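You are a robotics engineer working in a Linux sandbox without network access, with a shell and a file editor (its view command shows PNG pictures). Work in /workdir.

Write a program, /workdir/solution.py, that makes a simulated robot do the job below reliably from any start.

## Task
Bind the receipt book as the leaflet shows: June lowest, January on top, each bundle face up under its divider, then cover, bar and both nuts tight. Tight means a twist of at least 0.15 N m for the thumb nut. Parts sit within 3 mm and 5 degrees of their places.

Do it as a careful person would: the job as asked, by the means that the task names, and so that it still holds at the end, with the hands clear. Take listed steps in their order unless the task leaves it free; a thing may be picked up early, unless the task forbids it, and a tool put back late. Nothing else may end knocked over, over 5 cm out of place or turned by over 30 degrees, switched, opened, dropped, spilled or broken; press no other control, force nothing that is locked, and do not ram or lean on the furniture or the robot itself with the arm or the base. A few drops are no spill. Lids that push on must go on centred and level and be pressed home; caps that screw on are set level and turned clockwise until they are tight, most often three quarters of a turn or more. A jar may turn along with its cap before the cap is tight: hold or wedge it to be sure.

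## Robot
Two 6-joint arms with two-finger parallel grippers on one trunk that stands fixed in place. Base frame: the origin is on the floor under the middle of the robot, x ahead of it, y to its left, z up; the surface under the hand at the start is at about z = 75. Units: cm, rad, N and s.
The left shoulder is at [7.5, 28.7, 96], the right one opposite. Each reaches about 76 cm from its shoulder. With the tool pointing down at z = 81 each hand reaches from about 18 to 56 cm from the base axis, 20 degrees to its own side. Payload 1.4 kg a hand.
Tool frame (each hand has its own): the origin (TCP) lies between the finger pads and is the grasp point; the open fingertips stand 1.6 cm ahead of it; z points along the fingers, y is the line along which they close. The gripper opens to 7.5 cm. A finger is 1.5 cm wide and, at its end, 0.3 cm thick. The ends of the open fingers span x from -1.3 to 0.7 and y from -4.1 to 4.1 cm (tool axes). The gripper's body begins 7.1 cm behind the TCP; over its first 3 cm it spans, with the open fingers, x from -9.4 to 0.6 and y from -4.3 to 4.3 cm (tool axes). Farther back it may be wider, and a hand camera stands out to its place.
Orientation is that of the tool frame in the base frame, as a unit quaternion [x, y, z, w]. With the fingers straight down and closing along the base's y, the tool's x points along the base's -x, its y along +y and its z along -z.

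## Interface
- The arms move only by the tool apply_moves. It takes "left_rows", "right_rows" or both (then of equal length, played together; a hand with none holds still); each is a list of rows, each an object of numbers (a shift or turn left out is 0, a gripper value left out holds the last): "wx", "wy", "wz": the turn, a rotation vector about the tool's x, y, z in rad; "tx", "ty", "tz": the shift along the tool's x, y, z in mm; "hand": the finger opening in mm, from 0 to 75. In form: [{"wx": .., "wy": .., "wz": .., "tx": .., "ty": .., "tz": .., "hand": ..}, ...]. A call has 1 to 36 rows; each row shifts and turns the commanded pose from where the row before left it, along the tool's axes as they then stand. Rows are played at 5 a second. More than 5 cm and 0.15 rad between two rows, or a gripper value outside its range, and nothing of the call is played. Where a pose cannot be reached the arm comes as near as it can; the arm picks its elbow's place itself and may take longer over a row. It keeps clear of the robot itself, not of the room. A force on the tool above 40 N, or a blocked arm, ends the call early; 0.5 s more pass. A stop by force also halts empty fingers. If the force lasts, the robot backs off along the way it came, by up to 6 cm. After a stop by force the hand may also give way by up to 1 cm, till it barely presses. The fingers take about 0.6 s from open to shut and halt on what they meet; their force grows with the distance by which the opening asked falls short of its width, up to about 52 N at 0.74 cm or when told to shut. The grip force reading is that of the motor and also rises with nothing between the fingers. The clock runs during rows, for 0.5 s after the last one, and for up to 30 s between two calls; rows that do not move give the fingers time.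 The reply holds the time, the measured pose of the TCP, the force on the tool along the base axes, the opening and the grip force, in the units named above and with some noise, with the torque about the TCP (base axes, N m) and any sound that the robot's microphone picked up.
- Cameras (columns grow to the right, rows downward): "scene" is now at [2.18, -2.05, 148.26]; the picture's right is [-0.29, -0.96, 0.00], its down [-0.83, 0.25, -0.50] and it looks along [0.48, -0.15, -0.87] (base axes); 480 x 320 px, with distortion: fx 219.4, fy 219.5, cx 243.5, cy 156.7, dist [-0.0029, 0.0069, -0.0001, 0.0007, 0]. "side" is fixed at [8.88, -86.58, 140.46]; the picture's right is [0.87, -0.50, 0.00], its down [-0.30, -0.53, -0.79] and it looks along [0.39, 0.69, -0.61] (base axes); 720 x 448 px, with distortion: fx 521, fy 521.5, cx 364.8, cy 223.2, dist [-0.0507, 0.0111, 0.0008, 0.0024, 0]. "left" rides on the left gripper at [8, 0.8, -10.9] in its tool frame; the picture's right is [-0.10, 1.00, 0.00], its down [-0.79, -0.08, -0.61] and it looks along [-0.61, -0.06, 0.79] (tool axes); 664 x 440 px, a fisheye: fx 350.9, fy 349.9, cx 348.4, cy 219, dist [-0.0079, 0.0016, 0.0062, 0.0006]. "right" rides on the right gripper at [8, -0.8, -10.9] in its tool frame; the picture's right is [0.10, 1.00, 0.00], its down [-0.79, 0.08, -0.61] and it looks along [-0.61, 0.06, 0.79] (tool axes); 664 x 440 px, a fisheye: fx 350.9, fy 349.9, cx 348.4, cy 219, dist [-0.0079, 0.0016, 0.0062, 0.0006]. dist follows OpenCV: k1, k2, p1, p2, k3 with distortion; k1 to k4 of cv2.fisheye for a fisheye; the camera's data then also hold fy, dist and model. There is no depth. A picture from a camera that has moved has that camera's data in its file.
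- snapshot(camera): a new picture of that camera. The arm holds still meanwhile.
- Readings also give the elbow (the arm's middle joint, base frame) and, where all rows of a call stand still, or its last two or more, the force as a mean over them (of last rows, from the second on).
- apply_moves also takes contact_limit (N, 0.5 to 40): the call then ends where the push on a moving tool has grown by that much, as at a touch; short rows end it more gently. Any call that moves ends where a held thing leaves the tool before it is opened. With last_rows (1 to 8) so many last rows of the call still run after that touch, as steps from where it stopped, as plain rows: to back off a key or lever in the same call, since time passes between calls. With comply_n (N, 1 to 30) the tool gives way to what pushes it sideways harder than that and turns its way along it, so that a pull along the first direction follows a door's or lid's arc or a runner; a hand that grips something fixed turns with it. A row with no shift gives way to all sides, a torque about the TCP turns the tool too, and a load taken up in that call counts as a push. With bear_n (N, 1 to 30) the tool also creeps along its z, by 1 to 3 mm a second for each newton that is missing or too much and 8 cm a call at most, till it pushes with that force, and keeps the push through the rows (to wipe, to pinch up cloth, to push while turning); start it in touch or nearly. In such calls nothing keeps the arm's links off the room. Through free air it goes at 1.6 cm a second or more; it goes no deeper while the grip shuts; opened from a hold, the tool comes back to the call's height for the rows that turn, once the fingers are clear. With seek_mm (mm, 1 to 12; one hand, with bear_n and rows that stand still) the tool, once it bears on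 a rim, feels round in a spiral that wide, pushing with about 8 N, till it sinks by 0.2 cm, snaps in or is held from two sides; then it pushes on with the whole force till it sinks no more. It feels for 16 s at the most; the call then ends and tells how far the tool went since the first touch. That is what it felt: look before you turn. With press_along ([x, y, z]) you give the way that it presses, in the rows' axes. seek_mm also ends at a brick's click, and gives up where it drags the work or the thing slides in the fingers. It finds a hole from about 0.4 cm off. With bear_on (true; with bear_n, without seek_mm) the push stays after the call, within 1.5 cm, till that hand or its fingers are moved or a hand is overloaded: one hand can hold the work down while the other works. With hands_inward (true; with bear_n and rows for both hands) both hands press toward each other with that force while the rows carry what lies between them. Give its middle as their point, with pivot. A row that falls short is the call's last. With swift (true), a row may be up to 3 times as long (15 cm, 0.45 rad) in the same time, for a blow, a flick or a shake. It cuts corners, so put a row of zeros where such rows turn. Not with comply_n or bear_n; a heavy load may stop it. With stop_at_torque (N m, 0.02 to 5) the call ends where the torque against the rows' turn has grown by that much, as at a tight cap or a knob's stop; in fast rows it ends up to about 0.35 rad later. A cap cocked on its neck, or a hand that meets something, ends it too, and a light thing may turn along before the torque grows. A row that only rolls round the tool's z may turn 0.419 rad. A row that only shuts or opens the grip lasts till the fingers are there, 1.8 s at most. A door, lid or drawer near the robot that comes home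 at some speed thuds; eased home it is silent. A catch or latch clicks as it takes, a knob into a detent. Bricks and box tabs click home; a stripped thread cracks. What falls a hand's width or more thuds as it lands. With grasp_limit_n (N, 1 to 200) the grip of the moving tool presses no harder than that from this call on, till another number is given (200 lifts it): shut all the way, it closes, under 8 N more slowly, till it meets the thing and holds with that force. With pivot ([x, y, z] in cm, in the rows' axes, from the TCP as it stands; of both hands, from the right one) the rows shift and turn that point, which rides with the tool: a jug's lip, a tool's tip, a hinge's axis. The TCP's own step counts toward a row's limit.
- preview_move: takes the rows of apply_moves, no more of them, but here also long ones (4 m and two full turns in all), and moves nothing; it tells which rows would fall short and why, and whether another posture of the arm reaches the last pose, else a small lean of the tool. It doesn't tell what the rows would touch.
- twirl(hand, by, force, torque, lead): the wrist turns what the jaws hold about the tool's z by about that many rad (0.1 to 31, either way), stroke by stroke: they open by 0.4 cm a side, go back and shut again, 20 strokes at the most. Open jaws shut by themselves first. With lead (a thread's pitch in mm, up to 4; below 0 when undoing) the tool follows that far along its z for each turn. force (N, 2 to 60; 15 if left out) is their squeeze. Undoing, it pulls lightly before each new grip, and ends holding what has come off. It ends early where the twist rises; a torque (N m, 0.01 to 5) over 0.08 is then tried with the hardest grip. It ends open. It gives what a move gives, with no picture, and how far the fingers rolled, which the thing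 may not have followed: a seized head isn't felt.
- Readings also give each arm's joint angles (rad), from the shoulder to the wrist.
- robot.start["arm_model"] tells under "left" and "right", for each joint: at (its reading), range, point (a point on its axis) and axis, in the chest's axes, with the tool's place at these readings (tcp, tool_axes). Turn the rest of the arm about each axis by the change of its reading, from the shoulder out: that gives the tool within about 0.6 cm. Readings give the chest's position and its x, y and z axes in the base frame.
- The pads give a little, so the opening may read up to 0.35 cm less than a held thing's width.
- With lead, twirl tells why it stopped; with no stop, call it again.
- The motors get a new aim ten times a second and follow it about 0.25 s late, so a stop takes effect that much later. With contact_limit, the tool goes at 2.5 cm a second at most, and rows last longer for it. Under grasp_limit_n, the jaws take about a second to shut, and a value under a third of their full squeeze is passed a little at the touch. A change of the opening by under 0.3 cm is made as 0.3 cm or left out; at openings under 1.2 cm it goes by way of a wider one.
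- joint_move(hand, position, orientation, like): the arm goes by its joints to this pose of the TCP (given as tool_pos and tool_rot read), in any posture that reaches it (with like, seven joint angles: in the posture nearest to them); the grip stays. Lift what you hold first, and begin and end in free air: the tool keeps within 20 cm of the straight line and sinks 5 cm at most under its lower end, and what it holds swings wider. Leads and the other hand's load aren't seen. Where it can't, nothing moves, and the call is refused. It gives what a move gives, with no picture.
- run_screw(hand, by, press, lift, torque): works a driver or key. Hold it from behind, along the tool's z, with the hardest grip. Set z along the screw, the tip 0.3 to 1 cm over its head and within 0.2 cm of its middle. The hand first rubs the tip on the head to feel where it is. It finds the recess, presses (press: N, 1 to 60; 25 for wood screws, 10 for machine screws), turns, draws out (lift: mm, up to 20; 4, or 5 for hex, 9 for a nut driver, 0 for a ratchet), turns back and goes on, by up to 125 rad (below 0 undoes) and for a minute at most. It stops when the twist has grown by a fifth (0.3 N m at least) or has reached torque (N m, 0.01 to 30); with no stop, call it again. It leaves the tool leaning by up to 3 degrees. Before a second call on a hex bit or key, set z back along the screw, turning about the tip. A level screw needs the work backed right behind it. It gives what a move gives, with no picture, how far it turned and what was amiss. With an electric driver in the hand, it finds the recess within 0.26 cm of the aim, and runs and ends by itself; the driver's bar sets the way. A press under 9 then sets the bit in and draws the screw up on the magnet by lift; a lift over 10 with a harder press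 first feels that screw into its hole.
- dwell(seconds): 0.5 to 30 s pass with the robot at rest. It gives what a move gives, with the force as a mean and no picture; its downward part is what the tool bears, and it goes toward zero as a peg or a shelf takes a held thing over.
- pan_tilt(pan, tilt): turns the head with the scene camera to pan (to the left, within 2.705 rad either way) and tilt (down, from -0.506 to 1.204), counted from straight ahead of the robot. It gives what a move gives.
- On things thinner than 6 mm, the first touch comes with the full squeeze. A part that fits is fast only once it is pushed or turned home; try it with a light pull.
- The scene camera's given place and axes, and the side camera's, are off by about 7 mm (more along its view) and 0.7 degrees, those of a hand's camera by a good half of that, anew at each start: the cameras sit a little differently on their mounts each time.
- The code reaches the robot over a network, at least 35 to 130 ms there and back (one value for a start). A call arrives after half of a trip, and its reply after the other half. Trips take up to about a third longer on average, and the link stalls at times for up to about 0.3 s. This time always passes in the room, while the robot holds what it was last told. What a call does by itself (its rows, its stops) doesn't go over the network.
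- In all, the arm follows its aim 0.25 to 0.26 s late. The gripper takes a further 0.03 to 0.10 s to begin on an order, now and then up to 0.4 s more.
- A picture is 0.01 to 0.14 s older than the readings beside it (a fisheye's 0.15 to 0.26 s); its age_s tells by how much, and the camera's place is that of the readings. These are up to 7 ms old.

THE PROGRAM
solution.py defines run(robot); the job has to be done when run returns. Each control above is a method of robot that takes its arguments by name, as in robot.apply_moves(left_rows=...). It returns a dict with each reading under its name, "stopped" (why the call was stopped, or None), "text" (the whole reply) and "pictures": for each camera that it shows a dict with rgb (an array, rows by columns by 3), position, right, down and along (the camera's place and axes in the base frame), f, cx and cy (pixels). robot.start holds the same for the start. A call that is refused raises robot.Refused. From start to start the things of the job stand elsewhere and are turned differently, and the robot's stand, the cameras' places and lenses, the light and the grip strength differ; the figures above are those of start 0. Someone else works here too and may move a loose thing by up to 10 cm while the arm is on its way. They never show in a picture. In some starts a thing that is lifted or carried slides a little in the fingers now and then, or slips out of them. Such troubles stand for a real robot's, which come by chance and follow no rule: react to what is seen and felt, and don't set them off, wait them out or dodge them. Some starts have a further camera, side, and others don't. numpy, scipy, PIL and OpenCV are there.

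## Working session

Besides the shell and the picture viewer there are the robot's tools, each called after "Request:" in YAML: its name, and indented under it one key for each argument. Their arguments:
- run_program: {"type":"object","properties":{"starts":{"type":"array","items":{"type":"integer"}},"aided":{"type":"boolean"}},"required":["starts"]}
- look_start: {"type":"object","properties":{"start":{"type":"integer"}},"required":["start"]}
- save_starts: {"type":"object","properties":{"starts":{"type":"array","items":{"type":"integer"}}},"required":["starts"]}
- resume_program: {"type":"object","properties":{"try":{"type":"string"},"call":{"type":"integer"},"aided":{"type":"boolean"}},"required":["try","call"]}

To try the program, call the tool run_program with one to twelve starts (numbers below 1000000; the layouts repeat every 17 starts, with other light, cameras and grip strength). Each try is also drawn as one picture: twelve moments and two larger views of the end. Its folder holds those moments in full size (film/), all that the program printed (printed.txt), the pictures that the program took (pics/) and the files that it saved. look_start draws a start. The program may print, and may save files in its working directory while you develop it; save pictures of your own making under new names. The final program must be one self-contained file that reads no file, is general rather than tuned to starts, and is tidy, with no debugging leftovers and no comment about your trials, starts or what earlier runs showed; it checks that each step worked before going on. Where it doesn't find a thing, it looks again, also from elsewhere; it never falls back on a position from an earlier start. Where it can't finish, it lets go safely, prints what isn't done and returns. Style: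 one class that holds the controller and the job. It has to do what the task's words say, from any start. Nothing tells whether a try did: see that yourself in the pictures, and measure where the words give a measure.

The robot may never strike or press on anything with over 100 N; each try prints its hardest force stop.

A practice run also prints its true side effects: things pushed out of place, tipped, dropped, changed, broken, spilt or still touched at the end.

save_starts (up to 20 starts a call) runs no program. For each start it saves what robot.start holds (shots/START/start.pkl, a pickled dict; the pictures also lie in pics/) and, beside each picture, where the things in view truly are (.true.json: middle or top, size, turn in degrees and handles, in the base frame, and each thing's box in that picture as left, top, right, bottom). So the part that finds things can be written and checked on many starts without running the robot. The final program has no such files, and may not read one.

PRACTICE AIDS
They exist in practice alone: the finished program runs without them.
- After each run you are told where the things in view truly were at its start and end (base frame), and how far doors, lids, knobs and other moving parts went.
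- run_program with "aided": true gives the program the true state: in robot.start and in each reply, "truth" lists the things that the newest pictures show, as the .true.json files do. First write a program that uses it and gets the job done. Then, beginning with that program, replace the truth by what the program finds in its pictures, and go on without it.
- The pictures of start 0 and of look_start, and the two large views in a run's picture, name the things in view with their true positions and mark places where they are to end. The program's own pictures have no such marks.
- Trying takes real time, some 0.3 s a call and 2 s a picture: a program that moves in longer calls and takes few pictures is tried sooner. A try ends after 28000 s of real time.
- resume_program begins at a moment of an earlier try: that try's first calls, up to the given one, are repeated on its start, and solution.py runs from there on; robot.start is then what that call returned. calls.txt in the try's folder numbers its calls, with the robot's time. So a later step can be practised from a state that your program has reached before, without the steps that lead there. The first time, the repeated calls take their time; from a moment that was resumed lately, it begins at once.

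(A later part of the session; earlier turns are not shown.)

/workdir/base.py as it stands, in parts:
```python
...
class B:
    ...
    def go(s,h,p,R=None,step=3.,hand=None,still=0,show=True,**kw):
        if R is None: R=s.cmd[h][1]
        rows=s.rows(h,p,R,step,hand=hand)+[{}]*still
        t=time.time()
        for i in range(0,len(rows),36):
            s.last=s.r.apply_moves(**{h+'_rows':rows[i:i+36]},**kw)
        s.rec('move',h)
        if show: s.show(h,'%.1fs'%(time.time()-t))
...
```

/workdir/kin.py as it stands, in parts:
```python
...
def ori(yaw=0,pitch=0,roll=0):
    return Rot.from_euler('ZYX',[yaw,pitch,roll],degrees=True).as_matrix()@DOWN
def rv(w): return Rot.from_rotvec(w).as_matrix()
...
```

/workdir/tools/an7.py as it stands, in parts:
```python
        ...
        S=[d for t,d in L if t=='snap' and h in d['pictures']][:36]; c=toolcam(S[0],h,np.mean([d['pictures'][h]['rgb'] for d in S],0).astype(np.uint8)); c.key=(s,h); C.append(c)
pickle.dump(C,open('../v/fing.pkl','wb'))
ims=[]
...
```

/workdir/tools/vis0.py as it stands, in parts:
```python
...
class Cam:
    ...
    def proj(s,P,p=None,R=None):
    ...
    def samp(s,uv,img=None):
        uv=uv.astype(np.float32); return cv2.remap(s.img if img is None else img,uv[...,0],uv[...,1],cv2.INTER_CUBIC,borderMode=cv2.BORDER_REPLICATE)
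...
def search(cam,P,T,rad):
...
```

View /workdir/v/a.png

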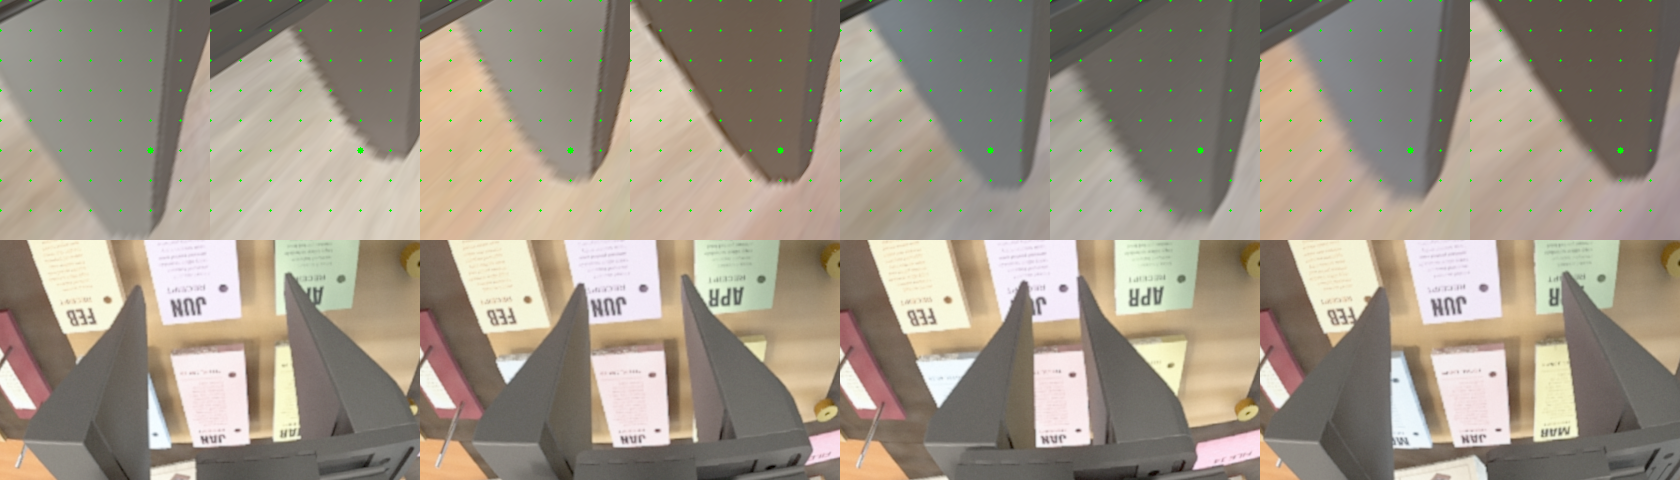

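```bash
cd /workdir/tools; cat > an8.py <<'E'
from vis0 import *
from scipy.optimize import least_squares
np.set_printoptions(linewidth=220,suppress=True)
O=[o for o in pickle.load(open('../runs/004_start3/poses.pkl','rb')) if o['h']=='left']
print('mount sd',np.std([Rot.from_quat(o['tr']).as_matrix().T@(o['p0']-o['tp']) for o in O],0))
C=pickle.load(open('../v/fing.pkl','rb'))
c=C[-1]
for uv in[(257,168),(225,209),(141,281),(115,334),(445,186),(475,231),(556,305),(568,337),(345,350),(345,390),(480,392)]:
    r=least_squares(lambda x:c.proj(np.array([.6,x[0],x[1]]))-uv,[0,-2]); print(uv,r.x.round(2),end=';')
print()
# inner polyline (x,z), outer polyline (x,y,z)
g0=np.array([-0.55,-1.3,0.8,-2.6,-4.2, 0.3,0.3, 0.6,0.8,-0.6, 0.6,2.2])
def model(g,gap):
    inner=[(g[5],0,1.6),(g[0],0,1.6),(g[1],0,g[2]),(g[3],0,-1.2),(g[4],0,-3.5)]
    outer=[(g[5],0,1.6),(g[5],g[6],1.6),(g[7],g[8],g[9]),(g[10],g[11],-3.5)]
    P=[];T=[]
    for pl,ns in((inner,(2,4,6,6)),(outer,(2,12,12))):
        pl=np.array(pl)+[0,gap/2,0]
        for a,b,n in zip(pl[:-1],pl[1:],ns):
            t=(np.arange(n)+.5)/n
            if n==2: t=np.array([.4,.6])
            P.append(a+t[:,None]*(b-a));T.append(np.tile((b-a)/np.linalg.norm(b-a),(n,1)))
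    P=np.vstack(P);T=np.vstack(T); return np.vstack([P,P*[1,-1,1]]),np.vstack([T,T*[1,-1,1]])
keys=sorted(set(c.key for c in C)); M=np.zeros((len(keys),6))
for c in C: c.img=cv2.GaussianBlur((np.log(c.rgb.astype(np.float32)+20)*80),(0,0),.6)
for c in C:
    P,T=model(g0,c.gap); im=cv2.GaussianBlur(c.img,(0,0),2); gx=cv2.Sobel(im,-1,1,0); gy=cv2.Sobel(im,-1,0,1); best=(-1,)
    for a in np.arange(-1,1.01,.1):
      for b in np.arange(-1,1.01,.1):
        for d in(-.6,-.3,0,.3,.6):
            sh=c.R@[a,b,d]; uv=c.proj(P-sh); t=c.proj(P-sh+.01*T)-uv; t/=np.linalg.norm(t,axis=1)[:,None]; q=uv.round().astype(int)
            sc=np.minimum(np.linalg.norm(gx[q[:,1],q[:,0]]*t[:,1:]-gy[q[:,1],q[:,0]]*t[:,:1],axis=1),150).sum()
            if sc>best[0]: best=(sc,sh)
    M[keys.index(c.key),:3]=best[1]
g=g0.copy(); sd=np.array([.3,.3,.3,.006,.006,.006])
for rad in(8,5,3,2,2):
    obs=[]
    for c in C:
        m=M[keys.index(c.key)]; p,R=c.p,c.R; c.p,c.R=p+m[:3],rv(m[3:])@R; obs.append(search(c,*model(g,c.gap),rad)); c.p,c.R=p,R
    def f(x):
        g=x[:12];M=x[12:].reshape(-1,6);r=[(g-g0)/.5*.5,(M/sd).ravel()*.7]
        for c,(m,n,ok) in zip(C,obs):
            k=M[keys.index(c.key)]; e=((c.proj(model(g,c.gap)[0],c.p+k[:3],rv(k[3:])@c.R)-m)*n).sum(1)[ok]; s=rad/4; r.append(np.sign(e)*s*np.sqrt(np.log1p((e/s)**2)))
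        return np.concatenate(r)
    r=least_squares(f,np.r_[g,M.ravel()],max_nfev=4,x_scale='jac'); g=r.x[:12];M=r.x[12:].reshape(-1,6); print(g.round(2),np.median(np.abs(r.fun[216:])).round(2),M.mean(0).round(3),M.std(0).round(3))
for k,m in zip(keys,M):
    if k[0] in(2,3,16): c=[c for c in C if c.key==k][0]; print(k,(c.R.T@m[:3]/.4).round(1),(c.R.T@m[3:]/.008).round(1))
E
OMP_NUM_THREADS=1 python3 an8.py &
cat > an9.py <<'E'
from vis0 import *
import warnings; warnings.simplefilter('ignore')
rows=[]
for s in(16,3):
    run='../runs/004_start%d'%s
    L=pickle.load(open(run+'/log.pkl','rb')); st=L[0][1]
    O=pickle.load(open(run+'/poses.pkl','rb'))
    S=[d for h in('right','left') for t,d in L if t=='snap' and h in d['pictures']]
    b=np.array([t for t in st['truth'] if 'board' in t['name']][0]['centre']); row=[]
    for o,d in zip(O,S):
        if o['k'] in(36,60):
            c=Cam(d['pictures'][o['h']]); c.p=o['p'];c.R=o['R']
            for dx in(-3.4,4.6):
                p=np.array([b[0]+dx,b[1]+1.8,0]); v=p-c.p; u=np.array([v[1],-v[0],0]); u/=np.linalg.norm(u)
                Z,U=np.meshgrid(85-np.arange(500)/50,np.arange(-75,75)/50,indexing='ij')
                im=c.samp(c.proj(p+U[...,None]*u+Z[...,None]*[0,0,1]),c.rgb); im=(255*(im/255)**.7).astype(np.uint8)
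                for z in range(10):
                    for x in(50,100): cv2.circle(im,(x,z*50),1,(0,255,0),-1)
                row.append(im)
    sc=Cam([d for t,d in L if t=='snap'][0]['pictures']['scene']); r=np.zeros((500,480,3),np.uint8); r[:320]=sc.rgb; row.append(r)
    rows.append(np.hstack(row))
cv2.imwrite('../v/a.png',np.vstack(rows)[...,::-1])
E
python3 an9.py; wait
```

```text
mount sd [0.02273394 0.03605296 0.02033177]
(257, 168) [-3.84  1.47];(225, 209) [-4.37 -1.45];(141, 281) [-6.01 -5.11];(115, 334) [-6.02 -7.  ];(445, 186) [4.03 1.32];(475, 231) [ 4.54 -1.59];(556, 305) [ 6.54 -5.05];(568, 337) [ 6.45 -6.3 ];(345, 350) [-0.13 -6.54];(345, 390) [-0.13 -7.6 ];(480, 392) [ 3.07 -7.73];
[-0.58 -1.67  0.39 -2.64 -4.11  0.31  0.45  0.75  0.65 -1.24  0.7   1.61] 0.34 [ 0.001 -0.075  0.117 -0.002  0.     0.002] [0.314 0.181 0.355 0.004 0.008 0.004]
[-0.49 -1.71  0.25 -2.62 -4.06  0.55  0.29  0.67  0.68 -1.19  0.75  1.56] 0.26 [-0.001 -0.077  0.062 -0.001  0.     0.001] [0.328 0.184 0.335 0.004 0.005 0.003]
[-0.46 -1.7   0.27 -2.63 -4.07  0.58  0.26  0.7   0.67 -1.22  0.76  1.56] 0.24 [-0.002 -0.082  0.076 -0.001  0.     0.001] [0.329 0.182 0.326 0.004 0.004 0.003]
[-0.46 -1.7   0.27 -2.63 -4.07  0.59  0.26  0.71  0.67 -1.23  0.76  1.56] 0.23 [-0.002 -0.079  0.079 -0.001  0.     0.001] [0.33  0.183 0.324 0.004 0.004 0.003]
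[-0.46 -1.7   0.26 -2.63 -4.07  0.59  0.26  0.7   0.67 -1.23  0.76  1.56] 0.22 [-0.002 -0.079  0.079 -0.001  0.     0.001] [0.33  0.182 0.324 0.004 0.004 0.003]
(2, 'left') [-0.3  0.   0.5] [0.2 0.1 0.6]
(2, 'right') [-0.5  0.1  1.6] [-0.1 -0.5  0.1]
(3, 'left') [-0.9  0.4 -0. ] [-0.1 -0.5  0.3]
(3, 'right') [ 0.1 -0.6  1. ] [ 0.3 -0.  -0.6]
(16, 'left') [0.4 0.3 0. ] [-0.3  0.2 -0.3]
(16, 'right') [-0.  0.  1.] [ 1.2 -0.8 -1. ]
```

View /workdir/v/a.png

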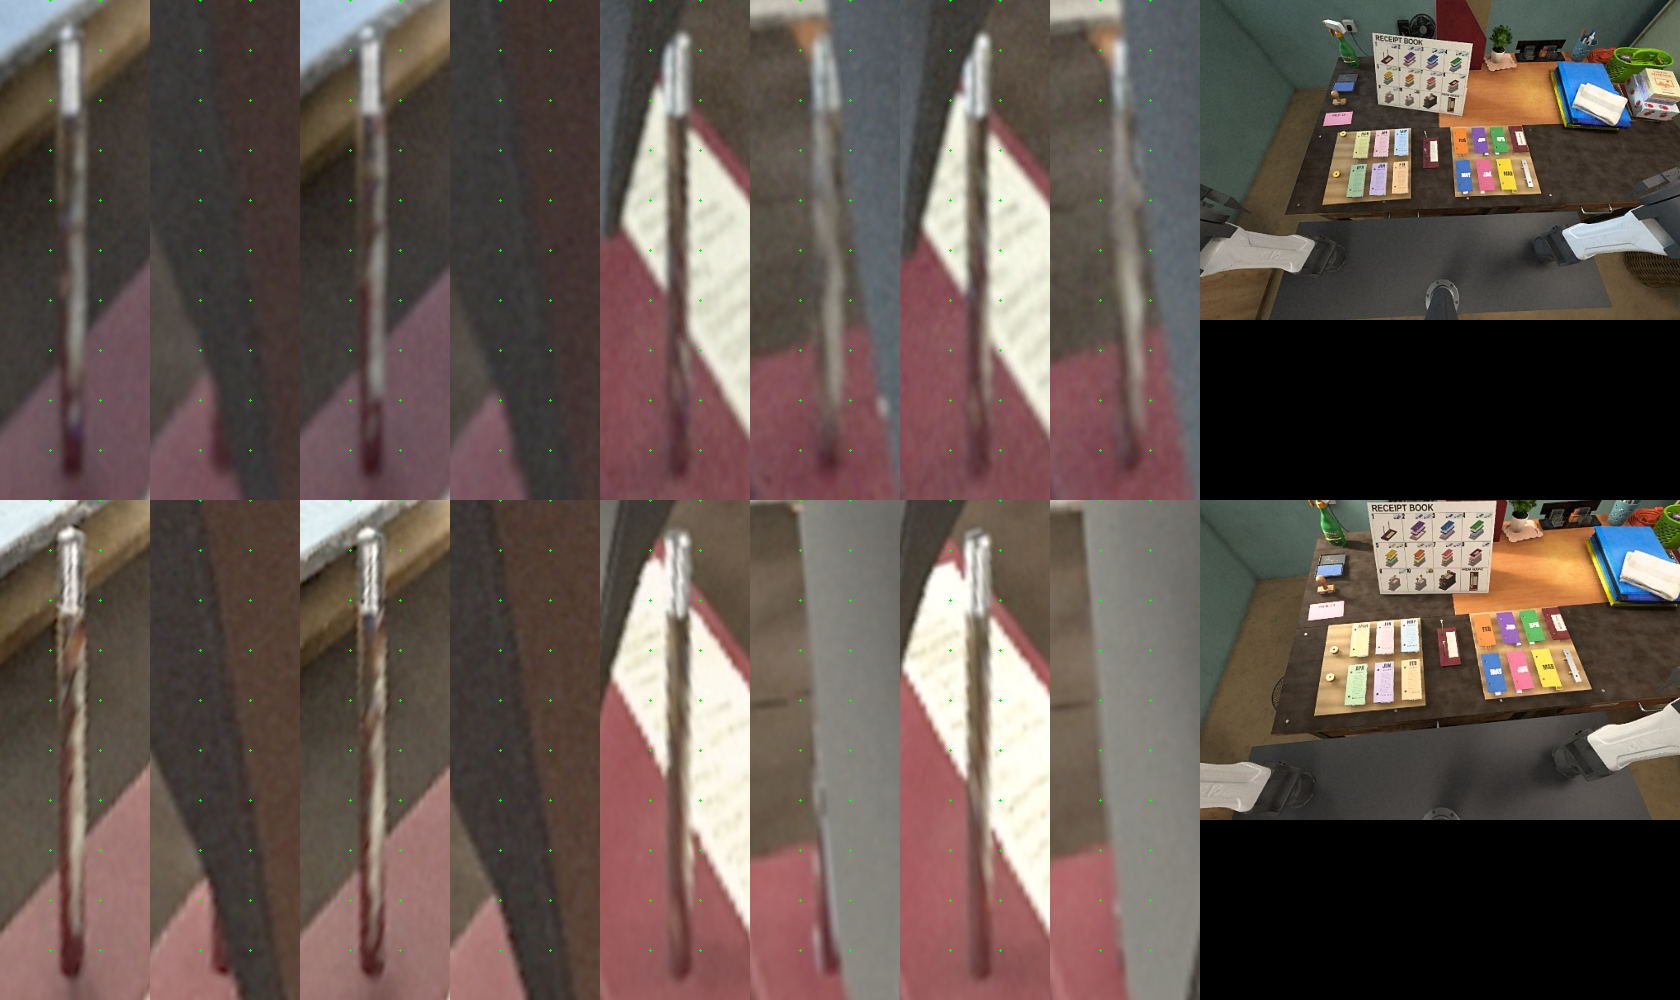

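```bash
cd /workdir
cat kin.py base.py > solution.py; cat >> solution.py <<'E'
def run(robot):
    b=B(robot); h='right'
    b.go('left',[22,38,96],ori(),show=False)
    b.go(h,[30,-20,95],ori(),show=False); c=b.cmd[h]
    first=True
    for y in(-31,-10):
      for pit in(-15,-8,0,8,16,24,32):
        o=[]
        for x in(22,23.5,25,27,29,31):
            lo=None
            for z in(77,78,79,80,82,84):
                b.cmd[h]=c
                rows=b.rows(h,[x,y,90],ori(0,-pit),step=50,rs=2)+b.rows(h,[x,y,z],ori(0,-pit),step=3)
                d=robot.preview_move(right_rows=rows)
                bad='short by' in d['text']
                if first and bad: print(d); first=False
                if not bad: lo=z; break
            o.append(lo)
        print(y,pit,o)
    print(d)
E
```

```text
(no output)
```

Request:
run_program:
  starts: [7]
  aided: true

```text
start 7: the program ran to its end; ended at 24 s after 218 calls; force stops 0; side effects: none; picture: runs/006_start7/film.png
truly, at the start (base frame, cm): posted back board middle [35.5, -2.0, 79.7], turned -90.0 degrees; purple receipt bundle middle [23.6, 18.7, 77.1], turned -90.0 degrees; purple divider middle [39.6, -23.3, 76.8], turned -90.0 degrees; blue receipt bundle middle [39.9, 10.2, 77.1], turned -90.0 degrees; blue divider middle [23.2, -14.9, 76.8], turned -90.0 degrees; green receipt bundle middle [23.6, 27.1, 77.1], turned -90.0 degrees; green divider middle [39.6, -31.7, 76.8], turned -90.0 degrees; yellow receipt bundle middle [40.0, 27.0, 77.1], turned -90.0 degrees; yellow divider middle [23.2, -31.7, 76.8], turned -90.0 degrees; orange receipt bundle middle [23.5, 10.3, 77.1], turned -90.0 degrees; orange divider middle [39.6, -14.9, 76.8], turned -90.0 degrees; pink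 receipt bundle middle [40.0, 18.6, 77.1], turned -90.0 degrees; pink divider middle [23.2, -23.3, 76.8], turned -90.0 degrees; book cover middle [40.2, -40.1, 76.9], turned -90.0 degrees; press bar middle [23.8, -40.1, 76.9], turned -90.0 degrees; thumb nut middle [26.9, 35.5, 76.6], turned -90.0 degrees
truly, at the end (base frame, cm): posted back board middle [35.5, -2.0, 79.7], turned -90.0 degrees; purple receipt bundle middle [23.6, 18.7, 77.1], turned -90.0 degrees; purple divider middle [39.6, -23.3, 76.8], turned -90.0 degrees; blue receipt bundle middle [39.9, 10.2, 77.1], turned -90.0 degrees; blue divider middle [23.2, -14.9, 76.8], turned -90.0 degrees; green receipt bundle middle [23.6, 27.1, 77.1], turned -90.0 degrees; green divider middle [39.6, -31.7, 76.8], turned -90.0 degrees; yellow receipt bundle middle [40.0, 27.0, 77.1], turned -90.0 degrees; yellow divider middle [23.2, -31.7, 76.8], turned -90.0 degrees; orange receipt bundle middle [23.5, 10.3, 77.1], turned -90.0 degrees; orange divider middle [39.6, -14.9, 76.8], turned -90.0 degrees; pink receipt bundle middle [40.0, 18.6, 77.1], turned -90.0 degrees; pink divider middle [23.2, -23.3, 76.8], turned -90.0 degrees; book cover middle [40.2, -40.1, 76.9], turned -90.0 degrees; press bar middle [23.8, -40.1, 76.9], turned -90.0 degrees; thumb nut middle [26.9, 35.5, 76.6], turned -90.0 degrees
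7, 77, 77, 77]
-10 0 [77, 77, 77, 77, 77, 77]
-10 8 [77, 77, 77, 77, 77, 77]
-10 16 [79, 79, 79, 79, 78, 77]
-10 24 [80, 80, 80, 80, 80, 77]
-10 32 [82, 82, 82, 82, 82, 82]
{'stopped': None, 'text': 'every row is in reach', 'every row is in reach': '', 'truth': [{'name': 'posted back board', 'centre': [35.5, -2.0, 79.7], 'size': [6.6, 15.0, 9.3], 'yaw': -90.0, 'tilt': 0, 'foot_top_z': [75.0, 84.3]}, {'name': 'purple receipt bundle', 'centre': [23.6, 18.7, 77.1], 'size': [5.8, 13.2, 0.9], 'yaw': -90.0, 'tilt': 0, 'foot_top_z': [76.7, 77.6]}, {'name': 'purple divider', 'centre': [39.6, -23.3, 76.8], 'size': [5.8, 14.4, 0.2], 'yaw': -90.0, 'tilt': 0, 'foot_top_z': [76.7, 76.9]}, {'name': 'blue receipt bundle', 'centre': [39.9, 10.2, 77.1], 'size': [5.8, 13.2, 0.9], 'yaw': -90.0, 'tilt': 0, 'foot_top_z': [76.7, 77.6]}, {'name': 'blue divider', 'centre': [23.2, -14.9, 76.8], 'size': [5.8, 14.4, 0.2], 'yaw': -90.0, 'tilt': 0, 'foot_top_z': [76.7, 76.9]}, {'name': 'green receipt bundle', 'centre': [23.6, 27.1, 77.1], 'size': [5.8, 13.2, 0.9], 'yaw': -90.0, 'tilt': 0, 'foot_top_z': [76.7, 77.6]}, {'name': 'green divider', 'centre': [39.6, -31.7, 76.8], 'size': [5.8, 14.4, 0.2], 'yaw': -90.0, 'tilt': 0, 'foot_top_z': [76.7, 76.9]}, {'name': 'yellow receipt bundle', 'centre': [40.0, 27.0, 77.1], 'size': [5.8, 13.2, 0.9], 'yaw': -90.0, 'tilt': 0, 'foot_top_z': [76.7, 77.6]}, {'name': 'yellow divider', 'centre': [23.2, -31.7, 76.8], 'size': [5.8, 14.4, 0.2], 'yaw': -90.0, 'tilt': 0, 'foot_top_z': [76.7, 76.9]}, {'name': 'orange receipt bundle', 'centre': [23.5, 10.3, 77.1], 'size': [5.8, 13.2, 0.9], 'yaw': -90.0, 'tilt': 0, 'foot_top_z': [76.7, 77.6]}, {'name': 'orange divider', 'centre': [39.6, -14.9, 76.8], 'size': [5.8, 14.4, 0.2], 'yaw': -90.0, 'tilt': 0, 'foot_top_z': [76.7, 76.9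]}, {'name': 'pink receipt bundle', 'centre': [40.0, 18.6, 77.1], 'size': [5.8, 13.2, 0.9], 'yaw': -90.0, 'tilt': 0, 'foot_top_z': [76.7, 77.6]}, {'name': 'pink divider', 'centre': [23.2, -23.3, 76.8], 'size': [5.8, 14.4, 0.2], 'yaw': -90.0, 'tilt': 0, 'foot_top_z': [76.7, 76.9]}, {'name': 'book cover', 'centre': [40.2, -40.1, 76.9], 'size': [6.0, 13.6, 0.4], 'yaw': -90.0, 'tilt': 0, 'foot_top_z': [76.7, 77.1]}, {'name': 'press bar', 'centre': [23.8, -40.1, 76.9], 'size': [1.8, 12.0, 0.4], 'yaw': -90.0, 'tilt': 0, 'foot_top_z': [76.7, 77.1]}, {'name': 'thumb nut', 'centre': [26.9, 35.5, 76.6], 'size': [2.5, 2.4, 1.6], 'yaw': -90.0, 'tilt': 0, 'foot_top_z': [75.8, 77.4]}], 'pictures': {}}
```

Request:
save_starts:
  starts: [17,18,19,20,21,22,23,24,25,26,27,28]

```text
shots/17: start.pkl, pics/000_scene.true.json, pics/000_right.true.json, pics/000_left.true.json, pics/000_side.true.json
shots/18: start.pkl, pics/000_scene.true.json, pics/000_right.true.json, pics/000_left.true.json, pics/000_side.true.json
shots/19: start.pkl, pics/000_scene.true.json, pics/000_right.true.json, pics/000_left.true.json, pics/000_side.true.json
shots/20: start.pkl, pics/000_scene.true.json, pics/000_right.true.json, pics/000_left.true.json, pics/000_side.true.json
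shots/21: start.pkl, pics/000_scene.true.json, pics/000_right.true.json, pics/000_left.true.json, pics/000_side.true.json
shots/22: start.pkl, pics/000_scene.true.json, pics/000_right.true.json, pics/000_left.true.json, pics/000_side.true.json
shots/23: start.pkl, pics/000_scene.true.json, pics/000_right.true.json, pics/000_left.true.json, pics/000_side.true.json
shots/24: start.pkl, pics/000_scene.true.json, pics/000_right.true.json, pics/000_left.true.json, pics/000_side.true.json
shots/25: start.pkl, pics/000_scene.true.json, pics/000_right.true.json, pics/000_left.true.json, pics/000_side.true.json
shots/26: start.pkl, pics/000_scene.true.json, pics/000_right.true.json, pics/000_left.true.json, pics/000_side.true.json
shots/27: start.pkl, pics/000_scene.true.json, pics/000_right.true.json, pics/000_left.true.json, pics/000_side.true.json
shots/28: start.pkl, pics/000_scene.true.json, pics/000_right.true.json, pics/000_left.true.json, pics/000_side.true.json
```

```bash
cd /workdir/tools; cat > an10.py <<'E'
from vis0 import *
import json,collections
D=collections.defaultdict(list)
for s in range(29):
    d=pickle.load(open('../shots/%d/start.pkl'%s,'rb'))
    if s>16: print(s,[(k,p['rgb'].shape[:2],p['f']) for k,p in d['pictures'].items() if k in('left',)],len(d['pictures']),[(t['centre'][:2],t['yaw']) for t in json.load(open('../shots/%d/pics/000_scene.true.json'%s))['things'] if 'board' in t['name'] or 'nut' in t['name']])
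    for h in('scene',):
        c=Cam(d['pictures'][h])
        for t in json.load(open('../shots/%d/pics/000_%s.true.json'%(s,h)))['things']:
            P=np.array(t['centre'])+[[[x,y,0] for x in(-3,-2,2,3) for y in(0,.5,1)]]
            v=c.samp(c.proj(P),c.rgb)[0].astype(float)
            if v.std(0).max()<14 and v.max()>90: D[t['name']].append(np.median(v,0))
for k in sorted(D):
    v=np.array(D[k]); hs=cv2.cvtColor((v/255).astype(np.float32)[None],cv2.COLOR_RGB2HSV)[0]; m=hs[:,1]>.06
    print(k,len(v),np.median(v,0),'hue',np.percentile(hs[m,0],[5,50,95]).round(),'sat',np.percentile(hs[:,1],[5,50,95]).round(2))
E
python3 an10.py
```

```text
17 [('left', (440, 664), 350.9)] 4 [([50.5, -12.0], -90.0), ([43.2, 26.5], -93.0)]
18 [('left', (440, 664), 350.9)] 4 [([50.5, -17.0], -90.0), ([41.2, 20.3], -91.0)]
19 [('left', (440, 664), 350.9)] 4 [([40.5, -7.0], -90.0), ([31.3, 30.7], -90.0)]
20 [('left', (440, 664), 350.9)] 4 [([45.5, -7.0], -90.0), ([37.0, 31.1], -90.0)]
21 [('left', (440, 664), 350.9)] 4 [([40.5, -7.0], -90.0), ([32.5, 30.5], -89.0)]
22 [('left', (440, 664), 350.9)] 4 [([45.5, -17.0], -90.0), ([36.7, 20.8], -90.0)]
23 [('left', (440, 664), 350.9)] 4 [([40.5, -7.0], -90.0), ([30.1, 31.2], -87.0)]
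24 [('left', (440, 664), 350.9)] 4 [([35.5, -2.0], -90.0), ([26.9, 35.5], -90.0)]
25 [('left', (440, 664), 350.9)] 4 [([40.5, 3.0], -90.0), ([32.9, 42.2], -95.0)]
26 [('left', (440, 664), 350.9)] 4 [([40.5, -2.0], -90.0), ([32.0, 35.2], -91.0)]
27 [('left', (440, 664), 350.9)] 4 [([40.5, -7.0], -90.0), ([30.3, 31.5], -89.0)]
28 [('left', (440, 664), 350.9)] 4 [([40.5, -12.0], -90.0), ([32.0, 26.1], -90.0)]
blue divider 14 [ 74.75 116.5  193.25] hue [216. 218. 219.] sat [0.57 0.61 0.64]
blue receipt bundle 15 [179.  205.5 230. ] hue [188. 205. 214.] sat [0.01 0.15 0.28]
book cover 2 [126.25  62.5   66.25] hue [353. 356. 359.] sat [0.46 0.51 0.56]
green divider 7 [ 89.5 168.5  95.5] hue [ 98. 122. 126.] sat [0.2  0.47 0.48]
green receipt bundle 22 [162.   188.25 159.  ] hue [ 80. 107. 137.] sat [0.04 0.19 0.24]
orange divider 10 [239.5 144.   71.5] hue [24. 26. 32.] sat [0.62 0.7  0.76]
orange receipt bundle 26 [212.75 181.75 141.25] hue [30. 33. 51.] sat [0.14 0.35 0.46]
pink divider 18 [238.   123.5  156.25] hue [331. 342. 348.] sat [0.39 0.48 0.55]
pink receipt bundle 13 [214. 188. 188.] hue [  1. 313. 356.] sat [0.03 0.17 0.24]
posted back board 4 [183.75 184.5  158.  ] hue [ 45.  70. 316.] sat [0.08 0.17 0.5 ]
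press bar 2 [199.75 194.5  186.75] hue [29. 29. 29.] sat [0.03 0.06 0.1 ]
purple divider 7 [128.  85. 157.] hue [269. 274. 283.] sat [0.4  0.44 0.48]
purple receipt bundle 25 [181. 176. 214.] hue [243. 266. 304.] sat [0.   0.15 0.2 ]
thumb nut 7 [147.5 125.5  83. ] hue [30. 36. 56.] sat [0.05 0.41 0.54]
yellow divider 15 [246.5 217.5  69. ] hue [45. 51. 60.] sat [0.63 0.71 0.79]
yellow receipt bundle 12 [231.25 221.5  162.75] hue [50. 56. 71.] sat [0.03 0.27 0.39]
```

```bash
cd /workdir; ls; cat kin.py; cat base.py
```

```text
base.py
kin.py
pics
runs
shots
solution.py
start0
tools
v
import numpy as np, pickle
from scipy.spatial.transform import Rotation as Rot
DOWN=np.diag([-1.,1,-1])
def ori(yaw=0,pitch=0,roll=0):
    return Rot.from_euler('ZYX',[yaw,pitch,roll],degrees=True).as_matrix()@DOWN
def rv(w): return Rot.from_rotvec(w).as_matrix()
def lg(R): return Rot.from_matrix(R).as_rotvec()
J=[0,1,3,4,5,6]
class Arm:
    def __init__(s,start,h):
        m=start['arm_model'][h]; c=np.array(start['chest position']); A=np.array(start['chest axes']).T
        s.at=np.array(m['at'])[J]; s.rng=np.array(m['range'])[J]
        s.pt=np.array(m['point'])[J]@A.T+c; s.ax=np.array(m['axis'])[J]@A.T; s.ax/=np.linalg.norm(s.ax,axis=1)[:,None]
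        s.tcp=A@np.array(m['tcp'])+c; s.R=A@Rot.from_matrix(np.array(m['tool_axes']).T).as_matrix()
    def fk(s,q,full=False):
        R=np.eye(3);t=np.zeros(3);P=[];X=[]
        for i in range(6):
            P.append(R@s.pt[i]+t);X.append(R@s.ax[i])
            Q=rv(s.ax[i]*(q[i]-s.at[i])); t=t+R@(s.pt[i]-Q@s.pt[i]); R=R@Q
        p=R@s.tcp+t
        if full: return p,R@s.R,np.array(P),np.array(X)
        return p,R@s.R
    def ik(s,p,R,q=None,margin=0.0):
        if q is None:
            d=np.array(p)-s.pt[0]; a=np.arctan2(d[1],d[0])*s.ax[0][2]
            q=np.array([a,0.5,1.6,0.9,1.57,a])
        for it in range(60):
            a,Q,P,X=s.fk(q,True)
            e=np.r_[p-a,20*lg(R@Q.T)]
            if np.linalg.norm(e)<1e-3: break
            Jm=np.c_[np.cross(X,a-P),20*X].T
            dq=np.linalg.solve(Jm.T@Jm+0.3*np.eye(6),Jm.T@e); dq*=min(1,0.3/np.abs(dq).max())
            q=np.clip(q+dq,s.rng[:,0]+margin,s.rng[:,1]-margin)
        return q,np.linalg.norm(e)
import numpy as np, time, pickle, os, sys
from scipy.spatial.transform import Rotation as Rot
DOWN=np.diag([-1.,1,-1])
def ori(yaw=0,pitch=0,roll=0):
    return Rot.from_euler('ZYX',[yaw,pitch,roll],degrees=True).as_matrix()@DOWN
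class B:
    def __init__(s,robot):
        s.r=robot; s.last=robot.start; s.log=[]; s.n=0
        s.cmd={h:s.pose(h) for h in('left','right')}
        s.log.append(('start',{k:v for k,v in robot.start.items()}))
    def pose(s,h):
        return np.array(s.last[h+'_tool_pos'],float),Rot.from_quat(s.last[h+'_tool_rot']).as_matrix()
    def rows(s,h,p,R,step=3.,rs=0.12,hand=None):
        p0,R0=s.cmd[h]; p=np.array(p,float)
        w=Rot.from_matrix(R0.T@R).as_rotvec()
        n=int(max(1,np.ceil(np.linalg.norm(p-p0)/step),np.ceil(np.linalg.norm(w)/rs)))
        out=[];Rc=R0
        for i in range(n):
            t=Rc.T@(p-p0)/n*10
            row=dict(tx=float(t[0]),ty=float(t[1]),tz=float(t[2]),wx=float(w[0]/n),wy=float(w[1]/n),wz=float(w[2]/n))
            if hand is not None: row['hand']=hand
            out.append(row); Rc=Rc@Rot.from_rotvec(w/n).as_matrix()
        s.cmd[h]=(p,R); return out
    def go(s,h,p,R=None,step=3.,hand=None,still=0,show=True,**kw):
        if R is None: R=s.cmd[h][1]
        rows=s.rows(h,p,R,step,hand=hand)+[{}]*still
        t=time.time()
        for i in range(0,len(rows),36):
            s.last=s.r.apply_moves(**{h+'_rows':rows[i:i+36]},**kw)
        s.rec('move',h)
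        if show: s.show(h,'%.1fs'%(time.time()-t))
    def rec(s,tag,h):
        d={k:v for k,v in s.last.items() if k!='pictures'}; d['cmd']=s.cmd[h]; d['hand']=h
        s.log.append((tag,d))
    def show(s,h,x=''):
        q,Q=s.pose(h);p,R=s.cmd[h]
        print(h,'t',s.last['time_s'],'cmd',p.round(2),'err',(q-p).round(2),np.degrees(Rot.from_matrix(Q@R.T).as_rotvec()).round(2),'F',s.last[h+'_force'],'gap',s.last[h+'_finger_gap'],s.last[h+'_grasp_force'],s.last['stopped'],x)
    def snap(s,c,tag=''):
        d=s.r.snapshot(camera=c)
        e=dict(s.last); e.update(d); e['pictures']={k:dict(v) for k,v in d['pictures'].items()}; e['tag']=tag
        s.log.append(('snap',e)); return d
    def save(s):
        pickle.dump(s.log,open('log.pkl','wb'))
```

```bash
cd /workdir; cat tools/vis0.py; ls tools runs runs/004_start2 | head -80; cat tools/mont.py
```

```text
import sys; sys.path.insert(0,'/workdir')
from kin import *
import cv2
class Cam:
    def __init__(s,pic):
        s.p=np.array(pic['position'],float); s.R=Rot.from_matrix(np.array([pic['right'],pic['down'],pic['along']]).T).as_matrix()
        s.f=np.array([pic['f'],pic.get('fy',pic['f'])]); s.c=np.array([pic['cx'],pic['cy']]); s.d=np.array(pic.get('dist',np.zeros(5))); s.fish=pic.get('model')=='fisheye'
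        s.rgb=pic['rgb']; s.img=cv2.GaussianBlur(s.rgb.astype(np.float32),(0,0),0.6)
    def proj(s,P,p=None,R=None):
        X=(P-(s.p if p is None else p))@(s.R if R is None else R)
        x,y,z=X[...,0],X[...,1],X[...,2]; d=s.d
        if s.fish:
            r=np.hypot(x,y)+1e-9; t=np.arctan2(r,z); t2=t*t
            k=t*(1+t2*(d[0]+t2*(d[1]+t2*(d[2]+t2*d[3]))))/r; u,v=x*k,y*k
        else:
            z=np.maximum(z,1e-3); x=x/z;y=y/z;r2=x*x+y*y;k=1+r2*(d[0]+r2*(d[1]+r2*d[4]))
            u=x*k+2*d[2]*x*y+d[3]*(r2+2*x*x); v=y*k+d[2]*(r2+2*y*y)+2*d[3]*x*y
        return np.stack([u,v],-1)*s.f+s.c
    def inside(s,uv,m=2):
        h,w=s.rgb.shape[:2]; return (uv[...,0]>m)&(uv[...,0]<w-1-m)&(uv[...,1]>m)&(uv[...,1]<h-1-m)
    def samp(s,uv,img=None):
        uv=uv.astype(np.float32); return cv2.remap(s.img if img is None else img,uv[...,0],uv[...,1],cv2.INTER_CUBIC,borderMode=cv2.BORDER_REPLICATE)
    def rect(s,x0,x1,y0,y1,z,res):
        X,Y=np.meshgrid(np.arange(x1,x0,-1/res),np.arange(y1,y0,-1/res),indexing='ij')
        uv=s.proj(np.stack([X,Y,X*0+z],-1)); return s.samp(uv,s.rgb)*s.inside(uv,0)[...,None].astype(np.uint8)
def seg(a,b,st=0.4):
    a=np.array(a,float);b=np.array(b,float);L=np.linalg.norm(b-a);n=max(1,int(L/st));t=(np.arange(n)+.5)/n
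    return a+t[:,None]*(b-a),np.tile((b-a)/L,(n,1))
def outline(l,w,z=0,skip=()):
    c=[(-l/2,-w/2,z),(l/2,-w/2,z),(l/2,w/2,z),(-l/2,w/2,z)]
    S=[seg(c[i],c[(i+1)%4]) for i in range(4) if i not in skip]
    return np.vstack([a for a,b in S]),np.vstack([b for a,b in S])
def search(cam,P,T,rad):
    uv=cam.proj(P); t=cam.proj(P+0.01*T)-uv; t/=np.linalg.norm(t,axis=1)[:,None]+1e-12; n=np.c_[t[:,1],-t[:,0]]
    s=np.arange(-rad-1,rad+1.01,0.5)
    pr=sum(cam.samp(uv[:,None]+n[:,None]*s[None,:,None]+k*t[:,None]) for k in(-1,0,1))/3
    g=np.linalg.norm(pr[:,2:]-pr[:,:-2],axis=2); s=s[1:-1]
    k=np.argmax((g*np.exp(-0.5*(s/(rad*1.0))**2))[:,1:-1],1)+1; i=np.arange(len(k))
    a,b,c=g[i,k-1],g[i,k],g[i,k+1]; off=s[k]+0.5*np.clip(0.5*(a-c)/np.minimum(a-2*b+c,-1e-6),-1,1)
    ok=cam.inside(uv,rad)&(b>10)
    return uv+n*off[:,None],n,ok
runs:
002_start3
003_start7
004_start16
004_start2
004_start3
005_start2
006_start7

runs/004_start2:
calls.txt
film
film.png
log.pkl
pics
poses.pkl
printed.txt
solution.py

tools:
an1.py
an10.py
an2.py
an3.py
an4.py
an5.py
an6.py
an7.py
an8.py
an9.py
lay.py
lay2.py
mont.py
reach.py
txt.py
vis0.py
import sys
from PIL import Image, ImageDraw
out=sys.argv[1]; nc=int(sys.argv[2]); sc=float(sys.argv[3]); fs=sys.argv[4:]
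ims=[Image.open(f).convert('RGB') for f in fs]
w=int(max(i.width for i in ims)*sc);h=int(max(i.height for i in ims)*sc)
W=Image.new('RGB',(w*nc,h*((len(ims)+nc-1)//nc)))
for k,(i,f) in enumerate(zip(ims,fs)):
    i=i.resize((int(i.width*sc),int(i.height*sc)),Image.LANCZOS); ImageDraw.Draw(i).text((3,3),f.split('/')[-1],fill=(255,255,0))
    W.paste(i,(w*(k%nc),h*(k//nc)))
W.save(out)
```

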